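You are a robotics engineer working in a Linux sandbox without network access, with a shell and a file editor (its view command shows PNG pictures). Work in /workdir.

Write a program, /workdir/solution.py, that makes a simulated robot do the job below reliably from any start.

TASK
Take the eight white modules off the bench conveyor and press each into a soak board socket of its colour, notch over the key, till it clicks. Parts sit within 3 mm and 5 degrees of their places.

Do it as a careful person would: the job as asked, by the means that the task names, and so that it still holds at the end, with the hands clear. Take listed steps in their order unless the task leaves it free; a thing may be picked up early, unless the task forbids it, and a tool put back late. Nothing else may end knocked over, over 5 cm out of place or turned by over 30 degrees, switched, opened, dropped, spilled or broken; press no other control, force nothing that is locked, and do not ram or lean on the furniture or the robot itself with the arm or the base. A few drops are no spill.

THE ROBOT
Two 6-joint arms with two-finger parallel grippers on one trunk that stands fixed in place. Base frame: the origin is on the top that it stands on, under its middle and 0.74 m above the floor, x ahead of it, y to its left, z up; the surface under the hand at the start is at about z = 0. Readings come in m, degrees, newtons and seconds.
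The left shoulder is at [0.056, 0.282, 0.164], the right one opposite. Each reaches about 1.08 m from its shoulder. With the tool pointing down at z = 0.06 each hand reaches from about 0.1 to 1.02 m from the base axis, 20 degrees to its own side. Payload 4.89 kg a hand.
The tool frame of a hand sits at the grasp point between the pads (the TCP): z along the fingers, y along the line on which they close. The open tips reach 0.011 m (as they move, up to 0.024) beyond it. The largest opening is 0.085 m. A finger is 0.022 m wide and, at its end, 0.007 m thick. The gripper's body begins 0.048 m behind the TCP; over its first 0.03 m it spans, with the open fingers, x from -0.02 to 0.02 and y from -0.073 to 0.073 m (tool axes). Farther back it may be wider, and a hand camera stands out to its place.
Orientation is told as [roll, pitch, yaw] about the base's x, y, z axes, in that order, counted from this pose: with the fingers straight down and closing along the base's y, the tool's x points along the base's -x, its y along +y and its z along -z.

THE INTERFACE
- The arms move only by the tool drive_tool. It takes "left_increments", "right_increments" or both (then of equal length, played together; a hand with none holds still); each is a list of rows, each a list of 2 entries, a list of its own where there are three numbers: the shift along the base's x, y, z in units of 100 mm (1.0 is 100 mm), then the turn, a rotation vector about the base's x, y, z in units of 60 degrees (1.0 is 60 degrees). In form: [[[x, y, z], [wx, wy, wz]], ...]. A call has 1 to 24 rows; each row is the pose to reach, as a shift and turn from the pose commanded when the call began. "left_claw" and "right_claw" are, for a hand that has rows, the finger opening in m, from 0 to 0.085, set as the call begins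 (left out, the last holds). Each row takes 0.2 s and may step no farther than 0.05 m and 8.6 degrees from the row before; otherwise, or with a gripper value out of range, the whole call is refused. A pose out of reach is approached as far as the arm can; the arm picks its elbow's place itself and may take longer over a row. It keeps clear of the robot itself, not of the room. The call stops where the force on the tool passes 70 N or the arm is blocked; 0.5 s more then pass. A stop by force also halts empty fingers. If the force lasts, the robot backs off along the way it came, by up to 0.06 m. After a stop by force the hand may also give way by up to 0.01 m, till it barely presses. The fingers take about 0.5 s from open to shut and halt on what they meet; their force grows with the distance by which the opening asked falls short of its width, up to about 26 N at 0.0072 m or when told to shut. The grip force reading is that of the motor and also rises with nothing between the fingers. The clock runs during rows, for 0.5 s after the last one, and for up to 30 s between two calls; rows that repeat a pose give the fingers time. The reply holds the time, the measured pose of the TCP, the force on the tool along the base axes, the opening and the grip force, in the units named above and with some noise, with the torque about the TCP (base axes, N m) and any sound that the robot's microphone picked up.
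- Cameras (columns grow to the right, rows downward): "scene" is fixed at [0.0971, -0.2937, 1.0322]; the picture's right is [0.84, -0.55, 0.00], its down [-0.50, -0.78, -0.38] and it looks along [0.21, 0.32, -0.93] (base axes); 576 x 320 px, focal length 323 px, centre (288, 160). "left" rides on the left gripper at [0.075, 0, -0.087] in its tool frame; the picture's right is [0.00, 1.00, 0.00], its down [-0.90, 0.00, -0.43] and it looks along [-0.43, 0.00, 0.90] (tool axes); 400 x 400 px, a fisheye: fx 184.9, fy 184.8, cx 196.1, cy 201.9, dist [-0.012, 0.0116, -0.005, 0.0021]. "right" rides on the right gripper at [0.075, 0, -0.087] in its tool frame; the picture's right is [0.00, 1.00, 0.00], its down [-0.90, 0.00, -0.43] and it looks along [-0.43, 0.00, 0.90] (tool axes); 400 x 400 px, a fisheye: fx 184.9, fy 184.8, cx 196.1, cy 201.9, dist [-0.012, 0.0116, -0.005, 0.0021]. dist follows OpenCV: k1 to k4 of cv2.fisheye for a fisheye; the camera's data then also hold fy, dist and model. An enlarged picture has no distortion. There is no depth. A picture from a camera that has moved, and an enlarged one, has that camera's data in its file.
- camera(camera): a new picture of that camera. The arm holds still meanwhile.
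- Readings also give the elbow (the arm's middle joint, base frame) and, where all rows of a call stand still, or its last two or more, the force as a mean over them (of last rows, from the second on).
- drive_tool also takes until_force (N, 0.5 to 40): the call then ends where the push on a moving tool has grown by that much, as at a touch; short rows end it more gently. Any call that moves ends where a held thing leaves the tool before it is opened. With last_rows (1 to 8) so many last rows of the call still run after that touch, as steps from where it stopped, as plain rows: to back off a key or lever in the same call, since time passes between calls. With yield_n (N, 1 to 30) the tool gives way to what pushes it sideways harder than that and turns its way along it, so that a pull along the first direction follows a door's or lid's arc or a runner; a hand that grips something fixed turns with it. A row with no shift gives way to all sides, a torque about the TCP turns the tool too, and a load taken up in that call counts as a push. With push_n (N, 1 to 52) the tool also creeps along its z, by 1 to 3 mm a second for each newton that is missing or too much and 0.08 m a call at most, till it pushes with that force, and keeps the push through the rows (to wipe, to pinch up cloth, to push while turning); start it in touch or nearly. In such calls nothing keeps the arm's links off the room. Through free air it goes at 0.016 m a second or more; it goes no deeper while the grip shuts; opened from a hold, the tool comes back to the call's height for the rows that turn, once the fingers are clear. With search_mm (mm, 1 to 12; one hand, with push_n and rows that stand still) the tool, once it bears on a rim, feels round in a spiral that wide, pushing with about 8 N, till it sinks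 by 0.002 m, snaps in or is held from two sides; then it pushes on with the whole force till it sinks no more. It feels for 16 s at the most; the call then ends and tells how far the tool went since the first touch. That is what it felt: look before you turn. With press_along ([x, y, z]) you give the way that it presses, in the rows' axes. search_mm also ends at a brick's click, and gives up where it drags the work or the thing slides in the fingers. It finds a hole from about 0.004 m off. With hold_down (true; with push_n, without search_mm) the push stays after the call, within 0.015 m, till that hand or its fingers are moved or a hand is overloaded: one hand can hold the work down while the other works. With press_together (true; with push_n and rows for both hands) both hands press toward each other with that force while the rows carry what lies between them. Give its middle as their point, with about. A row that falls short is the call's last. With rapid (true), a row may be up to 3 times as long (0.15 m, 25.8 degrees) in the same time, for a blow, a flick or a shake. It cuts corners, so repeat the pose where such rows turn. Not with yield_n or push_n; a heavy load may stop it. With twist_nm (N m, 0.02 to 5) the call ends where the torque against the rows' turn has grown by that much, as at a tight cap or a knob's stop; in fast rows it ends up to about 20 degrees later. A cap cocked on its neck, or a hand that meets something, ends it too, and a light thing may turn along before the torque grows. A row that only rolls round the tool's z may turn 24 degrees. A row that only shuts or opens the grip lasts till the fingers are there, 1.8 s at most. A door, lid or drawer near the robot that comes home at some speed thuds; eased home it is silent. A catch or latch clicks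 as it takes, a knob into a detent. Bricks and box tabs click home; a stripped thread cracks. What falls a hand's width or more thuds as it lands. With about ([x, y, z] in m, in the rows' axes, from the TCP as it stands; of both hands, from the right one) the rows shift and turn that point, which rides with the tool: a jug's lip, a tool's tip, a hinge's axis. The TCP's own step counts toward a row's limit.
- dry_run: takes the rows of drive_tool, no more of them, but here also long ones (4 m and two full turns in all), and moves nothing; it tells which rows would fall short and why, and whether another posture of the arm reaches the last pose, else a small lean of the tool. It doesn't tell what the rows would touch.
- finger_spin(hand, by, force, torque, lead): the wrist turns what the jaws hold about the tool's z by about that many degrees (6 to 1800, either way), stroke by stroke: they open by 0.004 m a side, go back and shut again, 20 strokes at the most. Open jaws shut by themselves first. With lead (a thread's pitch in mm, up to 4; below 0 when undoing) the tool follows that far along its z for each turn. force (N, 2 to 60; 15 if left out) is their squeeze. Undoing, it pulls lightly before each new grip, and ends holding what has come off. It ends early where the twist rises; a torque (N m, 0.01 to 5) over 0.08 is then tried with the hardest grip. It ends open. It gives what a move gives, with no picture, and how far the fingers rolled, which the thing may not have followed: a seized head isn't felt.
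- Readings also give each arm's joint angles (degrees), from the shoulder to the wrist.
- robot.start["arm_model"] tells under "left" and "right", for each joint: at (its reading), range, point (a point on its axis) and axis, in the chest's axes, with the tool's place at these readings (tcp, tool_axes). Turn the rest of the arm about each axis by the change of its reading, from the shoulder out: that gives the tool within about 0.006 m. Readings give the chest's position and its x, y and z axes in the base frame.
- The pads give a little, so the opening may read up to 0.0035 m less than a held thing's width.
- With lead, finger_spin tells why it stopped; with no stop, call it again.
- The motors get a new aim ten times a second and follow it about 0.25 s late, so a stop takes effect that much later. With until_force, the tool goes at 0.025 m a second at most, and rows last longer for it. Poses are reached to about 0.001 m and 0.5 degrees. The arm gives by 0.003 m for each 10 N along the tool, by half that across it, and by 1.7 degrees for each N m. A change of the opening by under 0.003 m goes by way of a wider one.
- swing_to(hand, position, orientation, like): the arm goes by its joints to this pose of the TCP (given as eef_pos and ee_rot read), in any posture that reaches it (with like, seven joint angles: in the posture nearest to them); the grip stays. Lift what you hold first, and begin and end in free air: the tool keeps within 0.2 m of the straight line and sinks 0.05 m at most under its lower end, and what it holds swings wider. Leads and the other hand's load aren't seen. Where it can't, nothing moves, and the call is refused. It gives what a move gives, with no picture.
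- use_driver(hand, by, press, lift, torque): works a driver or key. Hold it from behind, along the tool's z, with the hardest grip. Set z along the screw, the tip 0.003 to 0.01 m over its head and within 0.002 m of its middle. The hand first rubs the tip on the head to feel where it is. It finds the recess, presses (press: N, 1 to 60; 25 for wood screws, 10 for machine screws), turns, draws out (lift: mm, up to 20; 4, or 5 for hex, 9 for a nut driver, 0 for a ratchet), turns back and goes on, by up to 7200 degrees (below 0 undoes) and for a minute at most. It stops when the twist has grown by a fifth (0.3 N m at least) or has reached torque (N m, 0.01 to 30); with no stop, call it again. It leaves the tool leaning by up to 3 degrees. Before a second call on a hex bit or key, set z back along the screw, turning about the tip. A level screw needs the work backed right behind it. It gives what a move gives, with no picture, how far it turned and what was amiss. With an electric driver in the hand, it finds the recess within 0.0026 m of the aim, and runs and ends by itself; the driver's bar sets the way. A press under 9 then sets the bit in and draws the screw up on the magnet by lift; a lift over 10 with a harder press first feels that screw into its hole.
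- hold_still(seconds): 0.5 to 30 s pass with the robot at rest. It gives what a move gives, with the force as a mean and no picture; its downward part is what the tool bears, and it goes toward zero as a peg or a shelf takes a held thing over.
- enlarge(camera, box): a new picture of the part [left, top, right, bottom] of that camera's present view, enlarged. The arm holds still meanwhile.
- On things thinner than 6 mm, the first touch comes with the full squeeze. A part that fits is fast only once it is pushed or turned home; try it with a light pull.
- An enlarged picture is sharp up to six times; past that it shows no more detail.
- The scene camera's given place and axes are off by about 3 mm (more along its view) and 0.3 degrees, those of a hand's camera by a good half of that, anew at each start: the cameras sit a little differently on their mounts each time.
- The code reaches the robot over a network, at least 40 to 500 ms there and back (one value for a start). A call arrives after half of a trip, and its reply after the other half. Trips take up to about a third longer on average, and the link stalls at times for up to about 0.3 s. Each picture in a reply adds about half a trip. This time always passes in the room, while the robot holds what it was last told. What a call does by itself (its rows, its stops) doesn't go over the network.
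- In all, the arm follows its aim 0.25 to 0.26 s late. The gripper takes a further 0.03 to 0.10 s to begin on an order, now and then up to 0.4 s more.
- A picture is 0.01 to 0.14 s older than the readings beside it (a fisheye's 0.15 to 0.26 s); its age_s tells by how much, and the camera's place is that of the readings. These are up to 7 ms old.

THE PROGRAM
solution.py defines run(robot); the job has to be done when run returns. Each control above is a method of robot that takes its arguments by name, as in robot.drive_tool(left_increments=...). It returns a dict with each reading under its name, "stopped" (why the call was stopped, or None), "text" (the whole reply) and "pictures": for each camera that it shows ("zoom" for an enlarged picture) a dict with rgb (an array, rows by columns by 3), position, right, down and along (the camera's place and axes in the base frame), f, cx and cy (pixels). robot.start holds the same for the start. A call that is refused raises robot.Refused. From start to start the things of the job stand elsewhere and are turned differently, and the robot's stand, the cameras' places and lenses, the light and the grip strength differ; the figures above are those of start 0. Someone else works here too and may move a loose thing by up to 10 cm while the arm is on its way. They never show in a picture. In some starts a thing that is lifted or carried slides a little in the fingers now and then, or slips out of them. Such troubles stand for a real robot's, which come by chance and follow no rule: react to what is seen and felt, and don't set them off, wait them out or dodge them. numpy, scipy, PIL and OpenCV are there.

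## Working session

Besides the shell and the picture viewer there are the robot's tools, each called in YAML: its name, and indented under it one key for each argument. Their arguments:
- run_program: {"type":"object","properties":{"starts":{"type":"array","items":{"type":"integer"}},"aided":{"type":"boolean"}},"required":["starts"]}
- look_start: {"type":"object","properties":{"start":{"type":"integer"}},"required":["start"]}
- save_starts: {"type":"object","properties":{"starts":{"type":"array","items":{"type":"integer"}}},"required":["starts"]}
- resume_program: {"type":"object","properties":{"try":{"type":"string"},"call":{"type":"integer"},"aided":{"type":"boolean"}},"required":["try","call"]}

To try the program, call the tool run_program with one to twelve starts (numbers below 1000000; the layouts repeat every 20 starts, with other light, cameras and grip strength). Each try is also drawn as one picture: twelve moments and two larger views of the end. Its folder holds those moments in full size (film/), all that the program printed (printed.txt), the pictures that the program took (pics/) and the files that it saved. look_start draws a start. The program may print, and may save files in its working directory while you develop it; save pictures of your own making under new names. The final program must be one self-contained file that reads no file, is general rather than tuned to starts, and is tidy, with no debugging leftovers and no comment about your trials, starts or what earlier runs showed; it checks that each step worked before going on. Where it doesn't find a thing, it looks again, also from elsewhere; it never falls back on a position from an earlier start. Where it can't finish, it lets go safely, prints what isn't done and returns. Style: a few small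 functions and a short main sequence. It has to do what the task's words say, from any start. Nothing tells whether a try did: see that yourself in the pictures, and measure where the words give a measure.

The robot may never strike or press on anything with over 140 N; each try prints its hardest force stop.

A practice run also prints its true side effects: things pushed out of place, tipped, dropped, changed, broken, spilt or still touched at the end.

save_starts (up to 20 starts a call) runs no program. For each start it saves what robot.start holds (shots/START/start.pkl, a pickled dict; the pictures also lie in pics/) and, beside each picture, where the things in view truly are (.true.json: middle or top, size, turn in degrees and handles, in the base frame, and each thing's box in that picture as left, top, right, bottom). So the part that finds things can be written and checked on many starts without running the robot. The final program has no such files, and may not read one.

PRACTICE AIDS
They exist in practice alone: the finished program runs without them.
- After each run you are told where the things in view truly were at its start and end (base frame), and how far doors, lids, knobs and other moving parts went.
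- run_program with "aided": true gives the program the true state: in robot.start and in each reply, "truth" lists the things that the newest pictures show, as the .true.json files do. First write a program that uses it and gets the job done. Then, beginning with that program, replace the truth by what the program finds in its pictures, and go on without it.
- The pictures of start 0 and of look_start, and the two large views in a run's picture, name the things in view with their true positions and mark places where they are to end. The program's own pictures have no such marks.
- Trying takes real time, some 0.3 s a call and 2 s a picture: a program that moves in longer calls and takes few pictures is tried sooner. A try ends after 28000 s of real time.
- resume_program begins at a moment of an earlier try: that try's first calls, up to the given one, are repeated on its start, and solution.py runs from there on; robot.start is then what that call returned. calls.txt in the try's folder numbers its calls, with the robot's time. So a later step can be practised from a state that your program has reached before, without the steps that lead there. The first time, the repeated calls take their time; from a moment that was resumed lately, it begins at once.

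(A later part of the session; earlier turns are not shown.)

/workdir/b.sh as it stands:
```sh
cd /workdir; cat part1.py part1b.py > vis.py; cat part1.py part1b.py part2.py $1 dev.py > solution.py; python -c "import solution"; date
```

```bash
cd /workdir && cat part1b.py && cat dev.py && cat lg.sh
```

```text
# ---------------------------------------------------------------- finding a module that has tumbled

BOX = np.array([*HALF, HEIGHT / 2])


def box_lines():
    """A module's edges and seam about its middle: their ends, and the outward directions of the faces beside them."""
    lines = []
    for along, first, second in (np.eye(3), np.eye(3)[[1, 0, 2]], np.eye(3)[[2, 0, 1]]):
        for a in (first, -first):
            for b in (second, -second) + ((0 * second,) if second[2] else ()):
                lines.append([(a + b - 0.7 * along) * (BOX - 0.0005), (a + b + 0.7 * along) * (BOX - 0.0005), a, b])
    return np.array(lines).transpose(1, 0, 2)


def box_cues(view, blur):
    """For each pixel: how white it is, whether it is on a thin dark line, and an edge's direction as a double angle."""
    white = cv2.GaussianBlur(view.rgb.min(axis=2).astype(np.float32), (0, 0), 0.7) + 10
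    bench = np.median(white[white > 0.55 * np.percentile(white, 99)])
    closed = cv2.morphologyEx(white, cv2.MORPH_CLOSE, np.ones((5, 5)))
    line = np.clip((closed - white) / bench / 0.08, 0, 1) * (closed > 0.7 * bench)
    slope = np.stack(np.gradient(np.log(white + 20)), axis=-1) @ [1j, 1]
    edge = slope ** 2 / (np.abs(slope) ** 2 + 0.015 ** 2)
    layers = np.dstack([np.clip(closed / bench - 0.3, 0, 1), line, edge.real, edge.imag])
    return cv2.GaussianBlur(layers.astype(np.float32), (0, 0), blur)


def box_scores(view, cues, middles, turns):
    """How well a white box with a seam matches the picture at each of many poses."""
    def look_up(pixels):
        return cv2.remap(cues, pixels.astype(np.float32), None, cv2.INTER_LINEAR)

    starts, ends, faces, other_faces = box_lines()
    eye = np.einsum("nij,ni->nj", turns, view.position - middles)
    shown, other_shown = (eye @ side.T > np.abs(side) @ BOX for side in (faces, other_faces))
    weights = shown != other_shown
    start, end = (view.pixels(middles[:, None] + points @ turns.transpose(0, 2, 1)) for points in (starts, ends))
    found = sum(look_up(start + share * (end - start)) for share in np.linspace(0, 1, 6)) / 6
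    agreement = (found[..., 2:] @ [1, 1j] * np.exp(-2j * np.angle((end - start) @ [1j, -1]))).real
    agreement *= np.where(other_faces.any(axis=1), 1, 0.3 + 1.5 * found[..., 1])
    inside = look_up(0.35 * (start + end) + 0.3 * start.mean(axis=1, keepdims=True))[..., 0]
    return (agreement * weights).sum(axis=1) / (weights.sum(axis=1) + 1e-9) + 0.7 * inside.mean(axis=1)


def fit_box(views, near, count):
    """The score and the pose of the box that matches best near a point, by breeding count random guesses."""
    random, fits = np.random.default_rng(0), []
    coarse, fine = ([box_cues(view, blur) for view in views] for blur in (2.5, 0.8))
    for lying in Rotation.from_euler("zx", [[0, 0], [0, 90], [90, 90]], degrees=True):
        middles = near + random.normal(0, 0.007, (4 * count, 3))
        turns = Rotation.from_euler("xyz", random.uniform(-1, 1, (4 * count, 3)) * [0.5, 0.5, np.pi]) * lying
        for spread in np.geomspace(1, 0.08, 12):
            scores = np.mean([box_scores(view, cues, middles, turns.as_matrix())
                              for view, cues in zip(views, coarse if spread > 0.4 else fine)], axis=0)
            best = np.argsort(-scores)[np.arange(count) % int(0.1 * count * spread)]
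            fits.append((scores.max(), nudge(frame(middles[best[0]]), [0, 0, 0, *turns[best[0]].as_rotvec()])))
            middles = middles[best] + random.normal(0, 0.003 * spread, (count, 3))
            turns = turns[best] * Rotation.from_rotvec(random.normal(0, 0.15 * spread, (count, 3)))
    return max(fits, key=lambda fit: fit[0])


def find_boxes(views, known):
    """The middles of boxes at the whitest places in the views, apart from the known ones; the best match first."""
    eyes = np.array([view.position for view in views])
    low, high = eyes.min(axis=0) - 0.12, eyes.max(axis=0) + 0.12
    grid = np.mgrid[low[0]:high[0]:0.005, low[1]:high[1]:0.005, 0.015:0.09:0.005].reshape(3, -1).T
    weights = np.exp(-((grid[:, :2] - eyes[:, None, :2]) ** 2).sum(axis=-1) / 0.12 ** 2)
    whiteness = np.average([sample(box_cues(view, 4)[..., 0], view.pixels(grid)) for view in views], 0, weights)
    for middle in known:
        whiteness[np.linalg.norm((grid - middle) * [1, 1, 0.6], axis=1) < 0.03] = 0
    fits = []
    for _ in range(12):
        near = grid[whiteness.argmax()]
        whiteness[np.linalg.norm((grid - near) * [1, 1, 0.4], axis=1) < 0.03] = 0
        closest = np.argsort(np.linalg.norm(eyes - near, axis=1))[:3]
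        fits.append(fit_box([views[i] for i in closest], near, 600))
    middles = list(known)
    for score, pose in sorted(fits, key=lambda fit: -fit[0]):
        if score > 0.9 and all(np.linalg.norm(pose[:3, 3] - middle) > 0.02 for middle in middles):
            middles.append(pose[:3, 3])
    return middles[len(known):]


def module_in(box, views):
    """The module that fills a box: its top is where a colour patch shows, or else underneath."""
    turns = Rotation.from_euler("xz", [[0, 0], [0, 180], [180, 0], [180, 180]], degrees=True).as_rotvec()
    tops = [nudge(box, [0, 0, 0, *turn]) @ frame([0, 0, BOX[2]]) for turn in turns]
    patch = rectangle(0.5 * PATCH_HALF, 4)[0] + [*PATCH_MIDDLE, 0]
    options = [(0.12, Part(None, min(tops, key=lambda top: top[2, 3])))]
    for view in views:
        for colour in HUES:
            strength = colour_strength(view.rgb, colour)
            options += [(np.median(sample(strength, view.pixels(place(top, patch)))), Part(colour, top))
                        for top in tops if top[:3, 2] @ (view.position - top[:3, 3]) > 0.02]
    return max(options, key=lambda option: option[0])[1]


import pickle
np.set_printoptions(precision=2, suppress=True, linewidth=200)
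GOAL = [None]
LOG = []
def print(*a):
    if not LOG: LOG.append(open('log.txt', 'w'))
    LOG[0].write(' '.join(map(str, a)) + '\n'); LOG[0].flush()
def note(name, pose, goal):
    print('  NOTE', name, pose[:3, 3] * 1000, angles_of(pose)); GOAL[0] = goal
class Spy:
    def __init__(s, robot): s.r = robot; s.start = robot.start; s.Refused = robot.Refused; s.n = 0
    def __getattr__(s, name):
        def call(**kw):
            import inspect as I
            r = getattr(s.r, name)(**kw); s.n += 1
            who = '>'.join(f.function for f in I.stack(0)[4:0:-1] if f.function not in ('drive', 'run', 'real_run', '<module>', '<lambda>', '<genexpr>'))
            h = 'left' if any('left' in str(k) for k in kw) or kw.get('camera') == 'left' else 'right'
            if name in ('camera', 'enlarge'):
                pickle.dump({k: v for k, v in r.items()}, open(f'{s.n:03d}_{(["x", "x"] + who.split(">"))[-2]}.pkl', 'wb')); print(s.n, name, who)
            elif name == 'dry_run':
                ('fall' in r['text']) and print(s.n, 'dry', h, r['text'][26:100])
            else:
                p = np.array(r[h + '_eef_pos']); o = {k: v for k, v in kw.items() if 'increments' not in k}
                e = '' if GOAL[0] is None else f' err={(p - GOAL[0][:3, 3]) * 1000}'
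                x = [l for l in r['text'].split('\n') if not l.startswith(('t:', 'left_', 'right_', 'chest', 'head', 'left joints', 'right joints'))]
                print(s.n, f"t={r['t']} {h[0]} {who} {o or ''} p={p * 1000}{e} r={r[h + '_ee_rot']} F={r[h + '_force']} w={r[h + '_gripper_width']}", *x)
            return r
        return call
real_run = run
def run(robot): real_run(Spy(robot))
#!/bin/bash
# lg.sh run from to
sed -n "${2:-1},${3:-999}p" runs/$1*/log.txt | sed -e "s/'//g" -e 's/  */ /g' -e 's/travel>//; s/>move//; s/take_turn>//' -e 's/the force on the tool changed by as much as was asked; the commanded pose now lies on the row.s line/UF/' | cut -c1-${4:-330}
```

```bash
cd /workdir && cat part2.py
```

```text
# ---------------------------------------------------------------- the hands

# A hand's frame sits at the TCP, with z up along the fingers, y along the closing line and the camera toward -x.
CAMERA = np.array([[0, 0.903, 0.430, -0.075], [1, 0, 0, 0], [0, 0.430, -0.903, 0.087], [0, 0, 0, 1]])
TIP_REACH, PLAY, TRAVEL_Z = 0.022, 0.011, 0.122
MIDDLE = frame([0.32, 0.0, 0.16])
STILL = [[0, 0, 0], [0, 0, 0]]


class Hand:
    def __init__(self, robot, side):
        self.robot, self.side, self.reading = robot, side, robot.start
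        self.mount, self.gains = np.zeros(6), white_balance(robot.start["pictures"][side]["rgb"])
        self.site, self.sockets = None, []
        self.height, self.opening, self.grip, self.clicked = TRAVEL_Z, None, None, False

    def read(self, name):
        return np.array(self.reading[f"{self.side}_{name}"])

    @property
    def pose(self):
        pose = frame(self.read("eef_pos"))
        pose[:3, :3] = Rotation.from_euler("xyz", self.read("ee_rot"), degrees=True).as_matrix()
        return pose

    def holds(self):
        return self.opening == 0 and self.read("gripper_width") > 0.02

    def row(self, position, angles):
        turn = Rotation.from_euler("xyz", angles, degrees=True) * Rotation.from_matrix(self.pose[:3, :3]).inv()
        return [((position - self.pose[:3, 3]) * 10).tolist(), (turn.as_rotvec(degrees=True) / 60).tolist()]

    def drive(self, rows, opening=None, **options):
        if opening is not None:
            self.opening = options[f"{self.side}_claw"] = opening
        self.reading = self.robot.drive_tool(**{f"{self.side}_increments": rows}, **options)
        self.clicked |= bool(re.search("heard:.*(snap|click)", self.reading["text"]))
        return not self.reading["stopped"] and "out of reach" not in self.reading["text"]

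    def move(self, goal, opening=None, **options):
        """Go in a straight line, starting and ending gently; False if the move was stopped or fell short."""
        while True:
            position, angles = self.pose[:3, 3], angles_of(self.pose)
            shift, turn = goal[:3, 3] - position, angles_of(goal) - angles
            count = int(max(np.linalg.norm(shift) / 0.028, np.abs(turn).sum() / 5.2)) + 1
            part = min(22 / count, 1)
            shares = part * (1 - np.cos(np.linspace(0, np.pi, min(count, 22) + 1)[1:])) / 2
            done = self.drive([self.row(position + s * shift, angles + s * turn) for s in shares], opening, **options)
            done = done and np.linalg.norm(self.pose[:3, 3] - position - part * shift) < 0.008
            if part == 1 or not done:
                return done

    def settle(self, goal, tolerance):
        """Correct the arm's sideways error, as far as a few small moves can."""
        for _ in range(4):
            error = goal[:3, 3] - self.pose[:3, 3]
            if np.hypot(*error[:2]) < tolerance and abs(error[2]) < 0.002:
                break
            self.drive([[(8 * error).tolist(), [0, 0, 0]]])

    def aloft(self, pose):
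        return raised(pose, max(self.height - pose[2, 3], 0))

    def rise(self):
        return self.pose[2, 3] > self.height - 0.005 or self.move(self.aloft(self.pose))

    def travel(self, goal, opening=None):
        """Rise clear of the work and go above a pose, by way of the middle if the straight line is barred."""
        goal = self.aloft(goal)
        return self.rise() and (self.can_pass(goal) or self.move(self.aloft(MIDDLE))) and self.move(goal, opening)

    def park(self):
        """Wait high up, with the shoulder turned out of the other arm's way."""
        self.move(frame([0.48, 0.19 if self.side == "left" else -0.19, 0.56]))

    def can_pass(self, *poses):
        rows = [self.row(pose[:3, 3], angles_of(pose)) for pose in poses]
        return "fall short" not in self.robot.dry_run(**{f"{self.side}_increments": rows})["text"]

    def reaches(self, goal):
        """Whether the hand gets to a pose with a few millimetres to spare."""
        around = [frame([x, y, -0.004]) @ goal for x in (-0.005, 0.005) for y in (-0.005, 0.005)]
        return abs(yaw_of(goal)) < 165 and self.can_pass(MIDDLE, self.aloft(goal), *around)

    def look(self):
        return View(self.robot.camera(camera=self.side)["pictures"][self.side], self.mount, self.gains)

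    def look_closely(self, points):
        """An enlarged picture that takes in these points."""
        place_and_axes = dict(zip(("right", "down", "along", "position"), (self.pose @ CAMERA)[:3].T))
        pixels = View({**self.robot.start["pictures"][self.side], **place_and_axes}).pixels(points)
        middle, half = (pixels.min(axis=0) + pixels.max(axis=0)) / 2, max(np.ptp(pixels, axis=0).max() / 2, 35)
        box = np.clip(np.r_[middle - half, middle + half], [0, 0, 40, 40], [360, 360, 400, 400]).round().tolist()
        return View(self.robot.enlarge(camera=self.side, box=box)["pictures"]["zoom"], self.mount, self.gains)


# ---------------------------------------------------------------- looking round

def measure_sockets(hand, sockets):
    """See the sockets' contacts from three sides; that gives their exact poses and the camera's true mount."""
    middle = np.mean([socket.pose[:3, 3] for socket in sockets], axis=0)
    sightings, sides = [], np.zeros(len(sockets))
    for yaw, lean, ahead in ((0, 20, 0.05), (90, 0, 0), (-90, 0, 0)):
        hand.travel(frame(middle + [ahead, 0, 0.12], yaw, lean))
        for group in (range(4), range(4, 8)):
            view = hand.look_closely(np.vstack([place(sockets[i].pose, PINS * [1.9, 0, 1] + [0, y, 0])
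                                                for i in group for y in (-0.014, 0.014)]))
            for i in group:
                if pins := find_pins(view, sockets[i].pose):
                    sightings.append((view.picture, i, pins[0]))
                    sides[i] += pins[1][1]
    if np.bincount([i for _, i, _ in sightings], minlength=8).min() < 2:
        return False
    # The contacts lie in the half of a socket away from its key.
    turned = [Part(socket.colour, socket.pose @ frame(yaw=180 * (side < 0))) for socket, side in zip(sockets, sides)]
    hand.mount, poses = fit_board(turned, [(p, i, px[::-1] if sides[i] < 0 else px) for p, i, px in sightings])
    hand.sockets = [Part(socket.colour, pose) for socket, pose in zip(sockets, poses)]
    hand.site = frame(np.mean(poses, axis=0)[:3, 3] * [1, 1, 0], yaw_of(poses[0]) % 180 - 90)
    return True


def find_board(hand):
    """Look along the bench for the board, and measure it. The sockets are numbered row by row, from the right."""
    for x, y, z in ((0.34, -0.24, 0.2), (0.34, -0.12, 0.2), (0.36, -0.34, 0.2), (0.28, -0.2, 0.26), (0.34, 0.1, 0.26)):
        hand.travel(frame([x, y, z]), 0.085)
        sockets = find_sockets(hand.look(), (x - 0.05, y))
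        if sockets and measure_sockets(hand, sorted(sockets, key=lambda s: s.pose[1, 3] + 0.3 * s.pose[0, 3])):
            return True
    return False


def middle_of(pose):
    return place(pose, [0, 0, -HEIGHT / 2])


def seat_of(socket):
    return raised(socket.pose, HEIGHT)


def distinct(sightings, known):
    """One module for each line of sight that doesn't run through a known pose; the nearest sightings count."""
    modules = []
    for eye, module in sorted(sightings, key=lambda sighting: distance(sighting[0], sighting[1].pose)):
        sight = (module.pose - eye)[:3, 3] / distance(module.pose, eye)
        others = known + [other.pose for other in modules]
        if all(np.linalg.norm(np.cross((pose - eye)[:3, 3], sight)) > 0.015 for pose in others):
            modules.append(module)
    return modules


def examine(hand, middle):
    """The module that lies in any way about this point, seen from three sides; None if there is none."""
    views = []
    for yaw, ahead in ((-90, 0.04), (0, 0), (90, 0.04)):
        goal = frame(middle + [ahead, 0, 0.07], yaw)
        if hand.can_pass(MIDDLE, hand.aloft(goal)) and hand.travel(goal):
            views.append(hand.look_closely(middle + 0.09 * np.r_[np.eye(3)[:2], -np.eye(3)[:2]]))
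    score, box = fit_box(views, middle, 1500) if views else (0, None)
    print('examine', middle * 1000, len(views), score, views and (box[:3, 3] * 1000, angles_of(box)))
    return module_in(box, views) if score > 1.1 else None


def survey(hand, filled):
    """The modules that are still loose; the looking goes on until each empty socket has one."""
    seated = [seat_of(hand.sockets[i]) for i in filled]
    wanted, views, sightings = len(hand.sockets) - len(filled), [], []
    for x, y in ((0.055, 0.36), (0.055, 0.6), (0.02, 0.48), (0.02, 0.26), (0.09, 0.18), (0.02, 0.1), (0.09, 0.0),
                 (0.02, -0.08), (0.09, -0.16), (0.09, 0.42), (0.09, 0.7)):
        hand.travel(hand.site @ frame([x, y, 0.165]), 0.085)
        views.append(view := hand.look())
        plane = frame([*view.position[:2] + [0.01, 0], BELT_Z + HEIGHT])
        sightings += [(view.pose, module) for module in find_modules(view, plane, (0.18, 0.17), 0.001, 0.08)
                      if 0.015 < module.pose[2, 3] < 0.11]
        modules = distinct(sightings, seated)
        if len(modules) >= wanted:
            return modules
    for middle in find_boxes(views, [middle_of(pose) for pose in seated + [module.pose for module in modules]]):
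        module = examine(hand, middle)
        known = seated + [other.pose for other in modules]
        if module and all(np.linalg.norm(middle_of(module.pose) - middle_of(pose)) > 0.02 for pose in known):
            modules.append(module)
        if len(modules) >= wanted:
            break
    return modules


def inspect(hand, module):
    """The exact pose of an upright module from an enlarged picture, or None if it isn't there."""
    corners = np.vstack([rectangle(HALF + 0.008, 2, z)[0] for z in (0, -HEIGHT)])
    view = hand.look_closely(place(module.pose, corners))
    for found in find_modules(view, module.pose, (0.05, 0.04), 0.0004, 0.3):
        if found.colour == module.colour and distance(found.pose, module.pose) < 0.025:
            return found
    return None


# ---------------------------------------------------------------- choosing what to do

# The board, the conveyor, its end stop and the bench, as boxes (middle, half sizes) about the board's middle.
FIXTURES = [([0, 0, 0], [0.069, 0.15, BOARD_Z + RIM_HEIGHT]), ([0, 0.515, 0], [0.087, 0.3, 0.05]),
            ([0, 0.22, 0], [0.087, 0.005, 0.06]), ([0, 0, -1], [2, 2, 1])]
OUTLINE = np.vstack([rectangle(HALF, 5, z)[0] for z in (0, -HEIGHT)])

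# A grip is the hand's pose in the module's frame. A job without a socket lays the module upright on the belt.
Job = namedtuple("Job", "module grip socket")
Progress = namedtuple("Progress", "filled failed_grips laid_down")


def boxes_of(poses):
    return [(pose @ frame([0, 0, -HEIGHT / 2]), BOX) for pose in poses]


def gap(points, boxes):
    return min([(np.abs(place(np.linalg.inv(pose), points)) - half).max(axis=1).min() for pose, half in boxes] + [1])


def opening_for(grip):
    return min(2 * np.abs(grip[:3, 1]) @ BOX + PLAY, 0.085)


def gripper_points(goal, grip):
    """Points on the outside of the open gripper and its camera."""
    levels = ((-TIP_REACH, 0.011, 0.008), (-0.005, 0.011, 0.01), (0.005, 0.014, 0.02), (0.025, 0.02, 0.03))
    fingers = [rectangle([half, opening_for(grip) / 2 + thickness], 5, z)[0] for z, half, thickness in levels]
    return place(goal, np.vstack([*fingers, rectangle([0.02, 0.02], 2, 0.065)[0] + [CAMERA[0, 3], 0, 0]]))


def grips(module):
    """Ways to take a module from above, with the fingertips at its middle."""
    for turn in Rotation.create_group("O").as_rotvec():
        for lean in (0, 15, -15, 30, -30):
            grip = nudge(frame([0, 0, -HEIGHT / 2]), [0, 0, 0, *turn]) @ frame(pitch=lean) @ frame([0, 0, TIP_REACH + 0.001])
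            if tilt_of(module.pose @ grip) < 36:
                yield grip


def fits_socket(grip):
    return abs(grip[1, 1]) > 0.9 and tilt_of(grip) < 20


def righting_lean(grip):
    """The hand's lean that brings a held module nearest to upright, after the tilt that is then left."""
    return min((tilt_of(frame(pitch=lean) @ np.linalg.inv(grip)), lean) for lean in range(-25, 61, 5))


def ranked_grips(hand, modules, progress):
    """(awkwardness, module, grip) for all grips that have room and haven't failed, the easiest first."""
    fixed = [(hand.site @ frame(middle), half) for middle, half in FIXTURES]
    fixed += boxes_of(seat_of(hand.sockets[i]) for i in progress.filled)
    options = []
    for module in modules:
        obstacles = fixed + boxes_of(other.pose for other in modules if other is not module)
        for grip in grips(module):
            goal = module.pose @ grip
            room = gap(gripper_points(goal, grip), obstacles)
            failed = any(distance(goal, pose) < 0.01 and angle_between(goal, pose) < 10 for pose in progress.failed_grips)
            cost = tilt_of(grip) if fits_socket(grip) else 100 + righting_lean(grip)[0] + tilt_of(goal) / 2
            if room > -0.004 and not failed:
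                options.append((round(cost + 10000 * max(0.004 - room, 0)), goal[1, 3] + abs(yaw_of(goal)) / 5000, module, grip))
    return [(cost, module, grip) for cost, _, module, grip in sorted(options, key=lambda option: option[:2])]


def free_sockets(hand, module, modules, filled):
    """The empty sockets of a module's colour with nothing lying near, the nearest to the other arm first."""
    others = boxes_of(other.pose for other in modules if other is not module)
    other_base = frame([0.06, -0.42 if hand.side == "left" else 0.42, 0])
    free = [i for i, socket in enumerate(hand.sockets) if socket.colour == module.colour and i not in filled
            and gap(place(seat_of(socket), np.r_[OUTLINE, OUTLINE * [0.4, 1.7, 0.5]]), others) > 0.003]
    return sorted(free, key=lambda i: distance(hand.sockets[i].pose, other_base))


def choose_job(hand, modules, progress, easy_only):
    """The easiest module that this hand can seat; else one to lay upright where both hands reach it."""
    options = ranked_grips(hand, modules, progress)
    for cost, module, grip in options:
        if fits_socket(grip) and not (easy_only and cost > 10) and hand.reaches(module.pose @ grip):
            for i in free_sockets(hand, module, modules, progress.filled):
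                if hand.reaches(seat_of(hand.sockets[i]) @ grip):
                    return Job(module, grip, i)
    for _, module, grip in [] if easy_only else sorted(options, key=lambda option: option[1].pose[1, 3] > hand.site[1, 3] + 0.22):
        laid = tilt_of(module.pose) < 10 and any(distance(module.pose, pose) < 0.03 for pose in progress.laid_down)
        if not laid and hand.reaches(module.pose @ grip):
            return Job(module, grip, None)
    return None


# ---------------------------------------------------------------- picking and pressing

def pick(hand, job):
    """Take the module, after a last look at it; False if it isn't there or can't be taken."""
    module, hand.grip = job.module, job.grip
    hover = module.pose @ job.grip @ frame([0, 0, 0.038])
    if not hand.travel(hover, opening_for(job.grip)):
        return False
    if distance(hand.pose, hover) > 0.008 and not hand.move(hover, until_force=6):
        return False
    if tilt_of(module.pose) < 40:
        module = inspect(hand, module) or (module if job.socket is None else None)
    if module is None:
        return False
    goal = module.pose @ job.grip
    note('pick', module.pose, goal)
    hand.move(goal @ frame([0, 0, 0.025]), until_force=6)
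    hand.settle(goal @ frame([0, 0, 0.025]), 0.0015)
    if not hand.move(goal, until_force=6):
        return False
    hand.settle(goal, 0.0015)
    hand.drive([STILL] * 2, 0)
    return hand.holds()


def let_go(hand):
    hand.drive([STILL] * 2, opening_for(hand.grip))
    hand.move(hand.pose @ frame([0, 0, 0.035]))


def press(hand, goal):
    """Set the held module on the rim and push it home; True if it clicked or withstands a light pull."""
    hand.clicked = False
    hand.move(raised(goal, RIM_HEIGHT + 0.003), until_force=8)
    if hand.pose[2, 3] > goal[2, 3] + RIM_HEIGHT + 0.01 or not hand.holds():
        return False
    hand.settle(raised(goal, RIM_HEIGHT + 0.002), 0.0006)
    hand.drive([STILL] * 4, push_n=20, search_mm=3, press_along=[0, 0, -1])
    return hand.clicked or (not hand.move(raised(hand.pose, RIM_HEIGHT), until_force=12) and hand.holds())


def insert(hand, socket):
    """Seat the held module; before each attempt, see how it really lies in the fingers."""
    seat = seat_of(socket)
    for _ in range(3):
        if not (hand.travel(seat @ hand.grip) and hand.holds()):
            return False
        module = inspect(hand, Part(socket.colour, hand.pose @ np.linalg.inv(hand.grip)))
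        if module is None:
            return False
        hand.grip = np.linalg.inv(module.pose) @ hand.pose
        goal = seat @ hand.grip
        note('grip', hand.grip, goal)
        if not fits_socket(hand.grip):
            return False
        if (distance(hand.aloft(goal), hand.pose) > 0.006 or angle_between(goal, hand.pose) > 5) and not hand.travel(goal):
            return False
        if press(hand, goal):
            let_go(hand)
            module = inspect(hand, Part(socket.colour, seat))
            note('seated', np.linalg.inv(seat) @ module.pose if module else np.eye(4), None)
            return distance(module.pose, seat) < 0.003 if module else hand.clicked
    return False


def resting_places(hand, others):
    """Hand poses that stand the held module on the belt, the roomiest and most central first."""
    options, lean = [], righting_lean(hand.grip)[1]
    for x, y, yaw in product((0, -0.03, 0.03), np.arange(0.3, 0.72, 0.03), (-90, 90) if lean > 30 else (0, -45, 45, -90, 90)):
        goal = hand.site @ frame(yaw=yaw, pitch=lean)
        outline = place(goal @ np.linalg.inv(hand.grip), OUTLINE)
        shift = place(hand.site, [x, y, BELT_Z]) - [*outline.mean(axis=0)[:2], outline[:, 2].min()]
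        goal = frame(shift) @ goal
        room = min(gap(np.r_[outline + shift, gripper_points(goal, hand.grip)], others), 0.03)
        options.append((np.hypot(3 * x, y - 0.36) - 30 * room, goal))
    return [goal for _, goal in sorted(options, key=lambda option: option[0])]


def set_down(hand, others, progress):
    """Lay the held module on the belt, turned so that it stands upright or tips that way when it is let go."""
    for goal in resting_places(hand, boxes_of(other.pose for other in others)):
        if hand.reaches(goal):
            hand.height += 0.02 * (tilt_of(goal) > 20)
            if hand.travel(goal):
                hand.move(raised(goal, -0.008), until_force=3)
                progress.laid_down.append(goal @ np.linalg.inv(hand.grip))
                return
    hand.move(raised(hand.pose, -hand.pose[2, 3]), until_force=3)


def do_job(hand, job, others, progress):
    """True if the module ended in its socket; in any case the hand ends empty."""
    tops = [place(module.pose, OUTLINE)[:, 2].max() for module in others]
    hanging = -place(np.linalg.inv(job.grip), OUTLINE)[:, 2].min()
    hand.height = max(tops + [BELT_Z + HEIGHT]) + hanging + 0.012
    if not pick(hand, job):
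        progress.failed_grips.append(job.module.pose @ job.grip)
    elif job.socket is not None and insert(hand, hand.sockets[job.socket]):
        progress.filled.add(job.socket)
        return True
    if hand.holds():
        set_down(hand, others, progress)
    let_go(hand)
    hand.height = MIDDLE[2, 3]
    return False


def take_turn(hand, progress, easy_only):
    """Do the jobs that this hand can; after each one that didn't end in a socket, look round afresh."""
    for _ in range(8):
        modules = survey(hand, progress.filled)
        print('survey', [(m.colour, (m.pose[:3, 3] * 1000).round().tolist(), round(yaw_of(m.pose)), round(tilt_of(m.pose))) for m in modules])
        while job := choose_job(hand, modules, progress, easy_only):
            modules = [module for module in modules if module is not job.module]
            print('job', job.module.colour, job.socket, angles_of(job.grip))
            if not do_job(hand, job, modules, progress):
                print('MISHAP' if job.socket is not None else 'LAID')
                break
        else:
            return


def run(robot):
    hands = [Hand(robot, "right"), Hand(robot, "left")]
    progress = Progress(set(), [], [])
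    for hand in hands:
        hand.move(raised(hand.pose, 0.1))
        hand.park()
    for hand in hands:
        hand.move(MIDDLE)
        find_board(hand)
        print('board', hand.mount * 1000, hand.sockets[0].pose[:3, 3] * 1000, yaw_of(hand.sockets[0].pose))
        hand.travel(MIDDLE)
        hand.park()
    for turn, hand in enumerate(hands[::-1] * 3):
        if hand.sockets and len(progress.filled) < 8:
            hand.move(MIDDLE)
            take_turn(hand, progress, easy_only=turn == 0)
            hand.travel(MIDDLE)
            hand.park()
    print('filled', progress.filled)
```

```bash
cd /workdir && bash b.sh
```

```text
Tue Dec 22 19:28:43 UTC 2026
```

run_program:
  starts: [0,3,4]

```text
start 0: the program ran to its end; ended at 396 s after 251 calls; force stops 0; side effects: none; picture: runs/011_start0/film.png
truly, at the start (base frame, m): plug-in module middle [0.33, 0.1, 0.062], turned 1.0 degrees; plug-in module middle [0.263, 0.266, 0.061], turned -20.0 degrees; plug-in module middle [0.27, 0.035, 0.061], turned -166.0 degrees; plug-in module middle [0.312, 0.353, 0.061], turned 38.0 degrees; plug-in module middle [0.345, 0.037, 0.063], turned -33.0 degrees; plug-in module middle [0.241, 0.371, 0.061], turned -104.0 degrees; plug-in module middle [0.283, 0.201, 0.061], turned -15.0 degrees; plug-in module middle [0.252, 0.112, 0.061], turned -93.0 degrees; leaflet middle [0.558, -0.008, 0.133], turned -70.0 degrees
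truly, at the end (base frame, m): plug-in module middle [0.249, -0.287, 0.039], turned -90.0 degrees; plug-in module middle [0.321, -0.213, 0.039], turned -90.0 degrees; plug-in module middle [0.321, -0.287, 0.039], turned -90.0 degrees; plug-in module middle [0.249, -0.213, 0.04], turned -90.0 degrees; plug-in module middle [0.249, -0.139, 0.039], turned -90.0 degrees; plug-in module middle [0.321, -0.361, 0.039], turned -90.0 degrees; plug-in module middle [0.321, -0.139, 0.039], turned -90.0 degrees; plug-in module middle [0.249, -0.361, 0.039], turned -89.0 degrees

start 3: the program ran to its end; ended at 342 s after 291 calls; force stops 0; side effects: none; picture: runs/011_start3/film.png
truly, at the start (base frame, m): plug-in module middle [0.343, 0.229, 0.063], turned 3.0 degrees; plug-in module middle [0.275, 0.352, 0.061], turned 173.0 degrees; plug-in module middle [0.235, 0.101, 0.062], turned 0.0 degrees; plug-in module middle [0.28, 0.436, 0.061], turned 108.0 degrees; plug-in module middle [0.32, 0.115, 0.061], turned -62.0 degrees; plug-in module middle [0.213, 0.44, 0.063], turned 87.0 degrees; plug-in module middle [0.349, 0.298, 0.063], turned 12.0 degrees; plug-in module middle [0.268, 0.253, 0.061], turned -41.0 degrees; leaflet middle [0.53, 0.005, 0.133], turned -91.0 degrees
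truly, at the end (base frame, m): plug-in module middle [0.249, -0.187, 0.039], turned -90.0 degrees; plug-in module middle [0.321, -0.113, 0.039], turned -90.0 degrees; plug-in module middle [0.321, -0.187, 0.039], turned -90.0 degrees; plug-in module middle [0.249, -0.113, 0.039], turned -90.0 degrees; plug-in module middle [0.249, -0.039, 0.039], turned -90.0 degrees; plug-in module middle [0.321, -0.261, 0.039], turned -90.0 degrees; plug-in module middle [0.321, -0.039, 0.039], turned -90.0 degrees; plug-in module middle [0.249, -0.261, 0.039], turned -90.0 degrees

start 4: the program ran to its end; ended at 302 s after 228 calls; force stops 0; side effects: none; picture: runs/011_start4/film.png
truly, at the start (base frame, m): plug-in module middle [0.324, 0.27, 0.061], turned 118.0 degrees; plug-in module middle [0.247, 0.237, 0.061], turned 84.0 degrees; plug-in module middle [0.249, 0.072, 0.061], turned -106.0 degrees; plug-in module middle [0.237, 0.328, 0.062], turned -36.0 degrees; plug-in module middle [0.319, 0.063, 0.061], turned -139.0 degrees; plug-in module middle [0.294, 0.423, 0.061], turned 12.0 degrees; plug-in module middle [0.345, 0.145, 0.063], turned -176.0 degrees; plug-in module middle [0.244, 0.153, 0.061], turned -92.0 degrees; leaflet middle [0.523, -0.09, 0.133], turned -94.0 degrees
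truly, at the end (base frame, m): plug-in module middle [0.321, -0.089, 0.039], turned -90.0 degrees; plug-in module middle [0.321, -0.163, 0.039], turned -90.0 degrees; plug-in module middle [0.249, -0.089, 0.039], turned -90.0 degrees; plug-in module middle [0.249, -0.163, 0.039], turned -90.0 degrees; plug-in module middle [0.321, -0.237, 0.039], turned -90.0 degrees; plug-in module middle [0.321, -0.311, 0.039], turned -90.0 degrees; plug-in module middle [0.249, -0.237, 0.039], turned -90.0 degrees; plug-in module middle [0.249, -0.311, 0.039], turned -90.0 degrees
```

View /workdir/runs/011_start0/film.png

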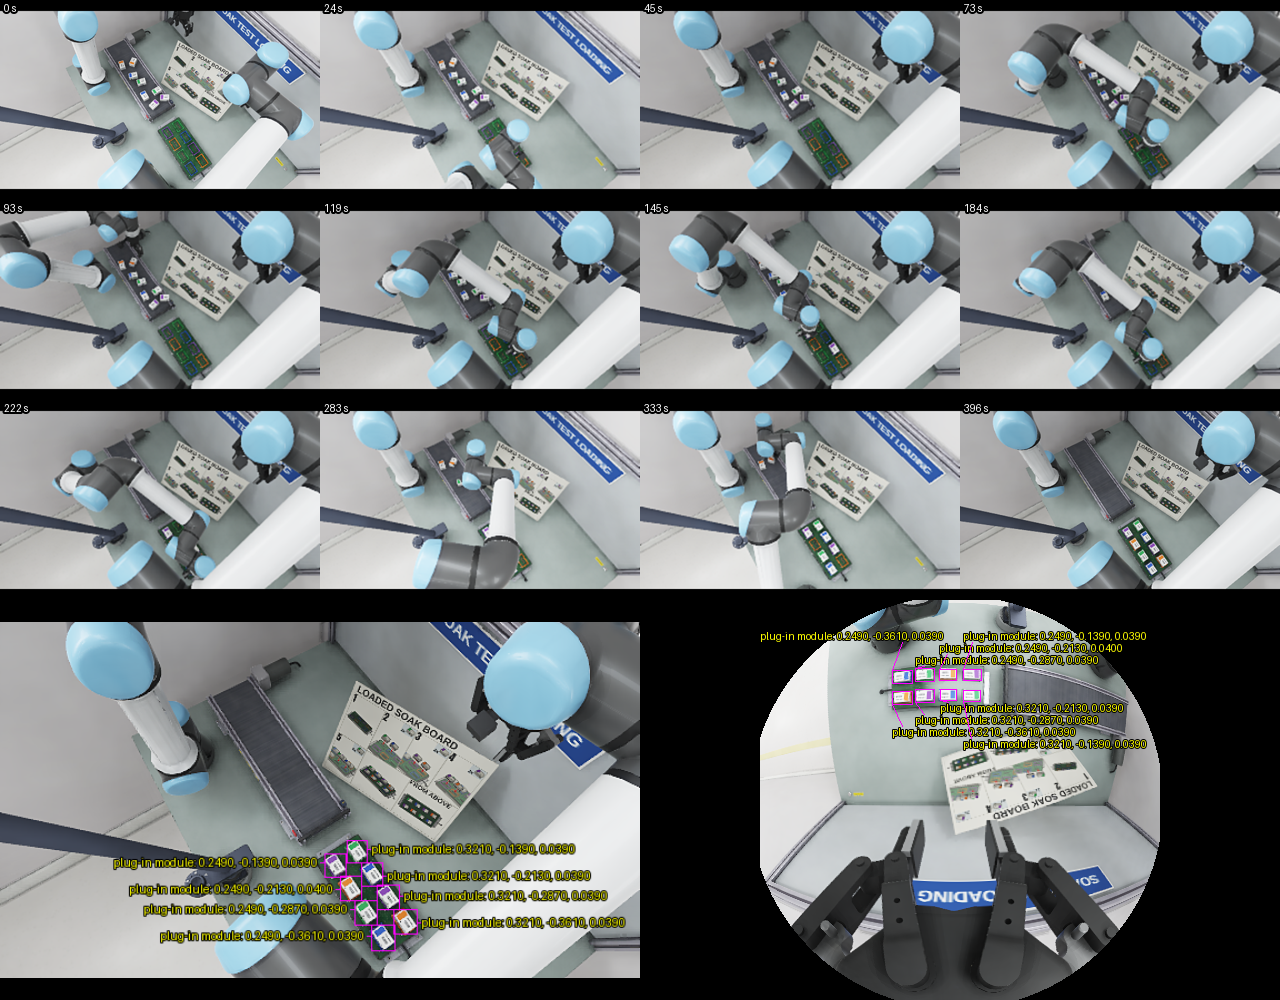

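```bash
cd /workdir; for s in 0 3 4; do echo == $s; ./lg.sh 011_start$s 1 999 260 | grep -E "NOTE (grip|seated)|job|survey|MISHAP|LAID|examine|board|filled|left the" | grep -v "do_job\|find_board\|choose_job\|survey>" ; done
```

```text
== 0
board [ 0.41 -0.22 -0.16 0.06 0.5 0.09] [ 248.14 -359.73 26.03] -90.20478607712364
board [-1.07 0.44 0.11 -0.44 -0.93 -0.09] [ 248.72 -360.06 25.52] -89.94025535120481
47 t=87.9 l survey {left_claw: 0.085} p=[336.6 112.9 163.8] r=[-0.2, 0.0, -0.1] F=[-0.2, -0.5, 0.3] w=0.0853
50 t=91.7 l survey {left_claw: 0.085} p=[343.2 348.2 164.5] r=[0.1, 0.1, 0.3] F=[0.0, -0.4, 0.4] w=0.0853
survey [(blue, [251.0, 113.0, 74.0], -93, 3), (orange, [240.0, 372.0, 73.0], -104, 1), (orange, [312.0, 354.0, 73.0], 38, 1), (green, [329.0, 100.0, 75.0], 0, 3), (purple, [270.0, 35.0, 73.0], -166, 2), (blue, [262.0, 266.0, 72.0], -20, 2), (green, [283.0, 202
job purple 3 [ 0. 0. 180.]
 NOTE grip [ 1.07 0.5 10.12] [ -0.57 0.15 179.79]
 NOTE seated [ 0.29 -0.33 0.95] [ 0.26 -0.74 0.07]
job purple 6 [0. 0. 0.]
 NOTE grip [ 1.1 -0.15 14.16] [ 0.26 0.02 -0.15]
 NOTE seated [-0.07 0.72 -0.09] [-0.28 0.04 -0.1 ]
job green 2 [0. 0. 0.]
 NOTE grip [1.36 0. 9.05] [-0.37 -0. 0.04]
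 NOTE seated [-0.05 0.27 0.63] [-0.47 0.25 0.2 ]
job blue 0 [ 0. 0. 180.]
 NOTE grip [ 0.75 0.56 10.62] [ 0. -0.71 -179.87]
 NOTE seated [ 0.01 -0.18 0.61] [-0.09 -0.1 0.69]
job blue 5 [ 0. 0. 180.]
 NOTE grip [1.47 0.79 9.83] [ -0.25 -0.32 179.81]
 NOTE seated [0.52 0.08 0.85] [-0.08 -0.61 0.2 ]
176 t=283.1 r survey {right_claw: 0.085} p=[340.1 107.6 163.2] r=[0.1, -0.1, -0.3] F=[0.1, -0.2, -0.6] w=0.0851
179 t=286.7 r survey {right_claw: 0.085} p=[340.6 350.3 167.7] r=[0.1, -0.2, -0.4] F=[0.6, 0.0, -0.3] w=0.0851
survey [(orange, [241.0, 371.0, 72.0], -104, 1), (orange, [312.0, 352.0, 71.0], 37, 1), (green, [283.0, 202.0, 73.0], -15, 2)]
job green 7 [0. 0. 0.]
 NOTE grip [-1.34 1.04 9.38] [-0.01 0.13 -0.02]
 NOTE seated [-0.56 -0.14 -1.6 ] [-0.01 0.43 0.02]
job orange 4 [0. 0. 0.]
 NOTE grip [-0.8 0.85 7.82] [ 0.04 -0.08 0.22]
 NOTE seated [ 0.67 -0.55 -0.7 ] [ 0.01 0.37 -0.37]
job orange 1 [0. 0. 0.]
 NOTE grip [ 0.28 0.67 15.78] [0.16 0.69 0.22]
 NOTE seated [ 1.66 0.63 -1.77] [-0.16 1.34 -0.13]
filled {0, 1, 2, 3, 4, 5, 6, 7}
== 3
board [-2.1 -0.75 -0.03 0.91 -2.13 -0.25] [ 249.05 -260.65 25.9 ] -90.16026546591348
board [ 1.12 -0.27 0.02 0.28 1.03 0.1 ] [ 248.79 -261.86 25.62] -89.89724031290103
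47 t=76.6 l survey {left_claw: 0.085} p=[338.1 209.7 164.8] r=[-0.2, -0.2, 0.1] F=[0.5, -0.5, 0.3] w=0.0852
50 t=79.6 l survey {left_claw: 0.085} p=[339.1 447.8 164.4] r=[0.0, 0.5, 0.1] F=[0.7, -0.5, 1.0] w=0.0852
survey [(orange, [280.0, 434.0, 75.0], 108, 1), (orange, [213.0, 439.0, 75.0], 86, 1), (blue, [267.0, 253.0, 71.0], -42, 3), (green, [343.0, 228.0, 72.0], 3, 3), (blue, [275.0, 350.0, 73.0], 174, 1), (green, [348.0, 298.0, 73.0], 12, 4), (purple, [322.0, 110.0
job green 2 [0. 0. 0.]
 NOTE grip [-1.14 -0.14 10.97] [-0.28 -0.36 0.31]
 NOTE seated [-0.08 0.35 -0.48] [-0.09 0.15 -0.06]
job blue 0 [0. 0. 0.]
 NOTE grip [-0.52 -0.54 9.78] [ 0.28 -0.31 -0.04]
 NOTE seated [0.93 0.39 0.38] [-0.51 -1.46 -0.55]
job green 7 [0. 0. 0.]
 NOTE grip [-0.58 -0.17 10.46] [ 0.23 -0.19 0.16]
 NOTE seated [ 0.01 -0.07 0.28] [-0.23 0.03 -0.22]
125 t=169.1 r survey {right_claw: 0.085} p=[341.3 211.6 166.6] r=[0.0, -0.1, 0.2] F=[-0.1, -0.3, 0.5] w=0.0852
128 t=171.6 r survey p=[320.5 -0.2 159.9] r=[0.1, 0.2, -0.2] F=[0.2, -0.7, 0.6] w=0.0852
129 t=175.2 r survey {right_claw: 0.085} p=[340.4 425.7 163.7] r=[0.1, 0.0, -0.2] F=[0.8, 0.2, -1.1] w=0.0852 right hand out of reach, approached as far as the arm can: row 15 (row 15: joint 3 at its end (1 is at the shoulder); short by 0.01 m and 0.0 degrees)
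survey [(orange, [280.0, 435.0, 73.0], 108, 2), (orange, [213.0, 439.0, 74.0], 86, 1), (blue, [275.0, 351.0, 73.0], 173, 1), (purple, [321.0, 112.0, 69.0], -63, 3), (purple, [234.0, 98.0, 71.0], 0, 2)]
job purple 6 [0. 0. 0.]
 NOTE grip [ 0.69 -0.78 9.38] [ 0.11 -0.03 -0.08]
 NOTE seated [-0.07 -0.33 -0.3 ] [-0.32 0.08 -0.2 ]
job purple 3 [0. 0. 0.]
 NOTE grip [-0.7 -0.12 10.69] [-0.27 -0.17 0.47]
 NOTE seated [ 0.25 -0.14 0.54] [-0.35 0.22 -0.17]
job blue 5 [ 0. 0. 180.]
 NOTE grip [-1.22 -0.73 12.82] [ 0.07 1.03 -179.86]
 NOTE seated [-0.17 -0.81 0.39] [-0.09 -0.75 0.01]
job orange 4 [ 0. 0. 180.]
 NOTE grip [ 0.2 -0.56 14.67] [ -0.16 -0.14 -179.85]
 NOTE seated [0.18 0.16 0.47] [-0.07 -0.69 -0.04]
job orange None [ 0. 15. -90.]
LAID
266 t=304.2 r survey {right_claw: 0.085} p=[340.1 211. 166.1] err=[ 120.99 -228.63 81.74] r=[0.1, 0.2, 0.1] F=[0.3, -0.2, 0.0] w=0.0851
survey [(orange, [288.0, 209.0, 73.0], 90, 2)]
job orange 1 [ 0. 0. 180.]
 NOTE grip [ 0.05 -0.53 10.18] [ 0.2 -0.13 -179.75]
 NOTE seated [-0.08 0.15 -0.33] [-0.26 -0.24 -0.1 ]
filled {0, 1, 2, 3, 4, 5, 6, 7}
== 4
board [ 1.69 0.19 -1.23 -1.88 -0.45 -1.7 ] [ 249.06 -311.51 25.45] -89.88265312696304
board [ 1.5 1.33 -1.17 2.35 -7.57 -2.53] [ 248.1 -310.41 25.8 ] -90.05292146224697
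47 t=75.2 l survey {left_claw: 0.085} p=[339.2 160.7 165.1] r=[-0.2, 0.2, 0.0] F=[0.0, 0.0, -0.4] w=0.0852
50 t=78.2 l survey {left_claw: 0.085} p=[340.5 400.6 164.7] r=[0.0, -0.2, -0.1] F=[0.4, 0.0, -0.6] w=0.0852
survey [(blue, [243.0, 154.0, 73.0], -92, 3), (orange, [293.0, 425.0, 74.0], 12, 0), (orange, [236.0, 329.0, 75.0], -36, 1), (blue, [246.0, 238.0, 73.0], 84, 0), (green, [345.0, 145.0, 74.0], -176, 1), (purple, [247.0, 72.0, 73.0], -106, 1), (purple, [318.0, 6
job purple 3 [ 0. 0. 180.]
 NOTE grip [ 0.62 1.73 11.85] [ 0.28 0.23 -179.86]
 NOTE seated [ 0.28 -0.27 1.37] [ 0.17 -0.64 0.18]
job purple 6 [ 0. 0. 180.]
 NOTE grip [ 0.26 1.18 10.16] [ -0.4 -0.34 -179.97]
 NOTE seated [ 0.07 -1.2 0.65] [ 0.13 -0.42 0.26]
job green 2 [ 0. 0. 180.]
 NOTE grip [ 1.09 1.69 10.21] [ 0.11 -0.17 -179.88]
 NOTE seated [ 0.06 -0.44 1.09] [ 0.1 -0.3 0.03]
job blue 0 [ 0. 0. 180.]
 NOTE grip [ 0.21 1.77 10.77] [ 0.13 -0.15 -179.95]
 NOTE seated [-0.55 -0.64 0.45] [ 0.26 -0.04 0.02]
job green 7 [ 0. 0. 180.]
 NOTE grip [-0.21 1.69 15.86] [ 0.44 0.55 -179.74]
 NOTE seated [-0.33 -0.78 0.38] [ 0.26 -0.35 0.28]
164 t=213.0 r survey {right_claw: 0.085} p=[339.5 160.6 165.2] r=[-0.1, 0.1, 0.0] F=[-1.3, -0.4, -0.4] w=0.0849
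167 t=215.7 r survey {right_claw: 0.085} p=[338. 399.6 164.9] r=[-0.1, 0.1, 0.1] F=[0.2, 0.0, 0.8] w=0.0849
survey [(orange, [293.0, 423.0, 75.0], 12, 1), (orange, [237.0, 327.0, 75.0], -35, 3), (blue, [246.0, 237.0, 74.0], 85, 1)]
job blue 5 [0. 0. 0.]
 NOTE grip [-0.69 -0.26 9.37] [ 0.18 0.23 -0.06]
 NOTE seated [-0.03 0.44 2.06] [-0.39 0.36 -0.48]
job orange 4 [0. 0. 0.]
 NOTE grip [-1.19 0.04 9.83] [-0.09 -0.08 -0.19]
 NOTE seated [-0.23 0.8 1.38] [-0.08 0.3 -0.01]
job orange 1 [0. 0. 0.]
 NOTE grip [-1.02 -0.28 9.17] [ 0.71 -0.44 0.17]
 NOTE seated [-0.11 -0.08 0.61] [-0.05 -0.69 -0.04]
filled {0, 1, 2, 3, 4, 5, 6, 7}
```

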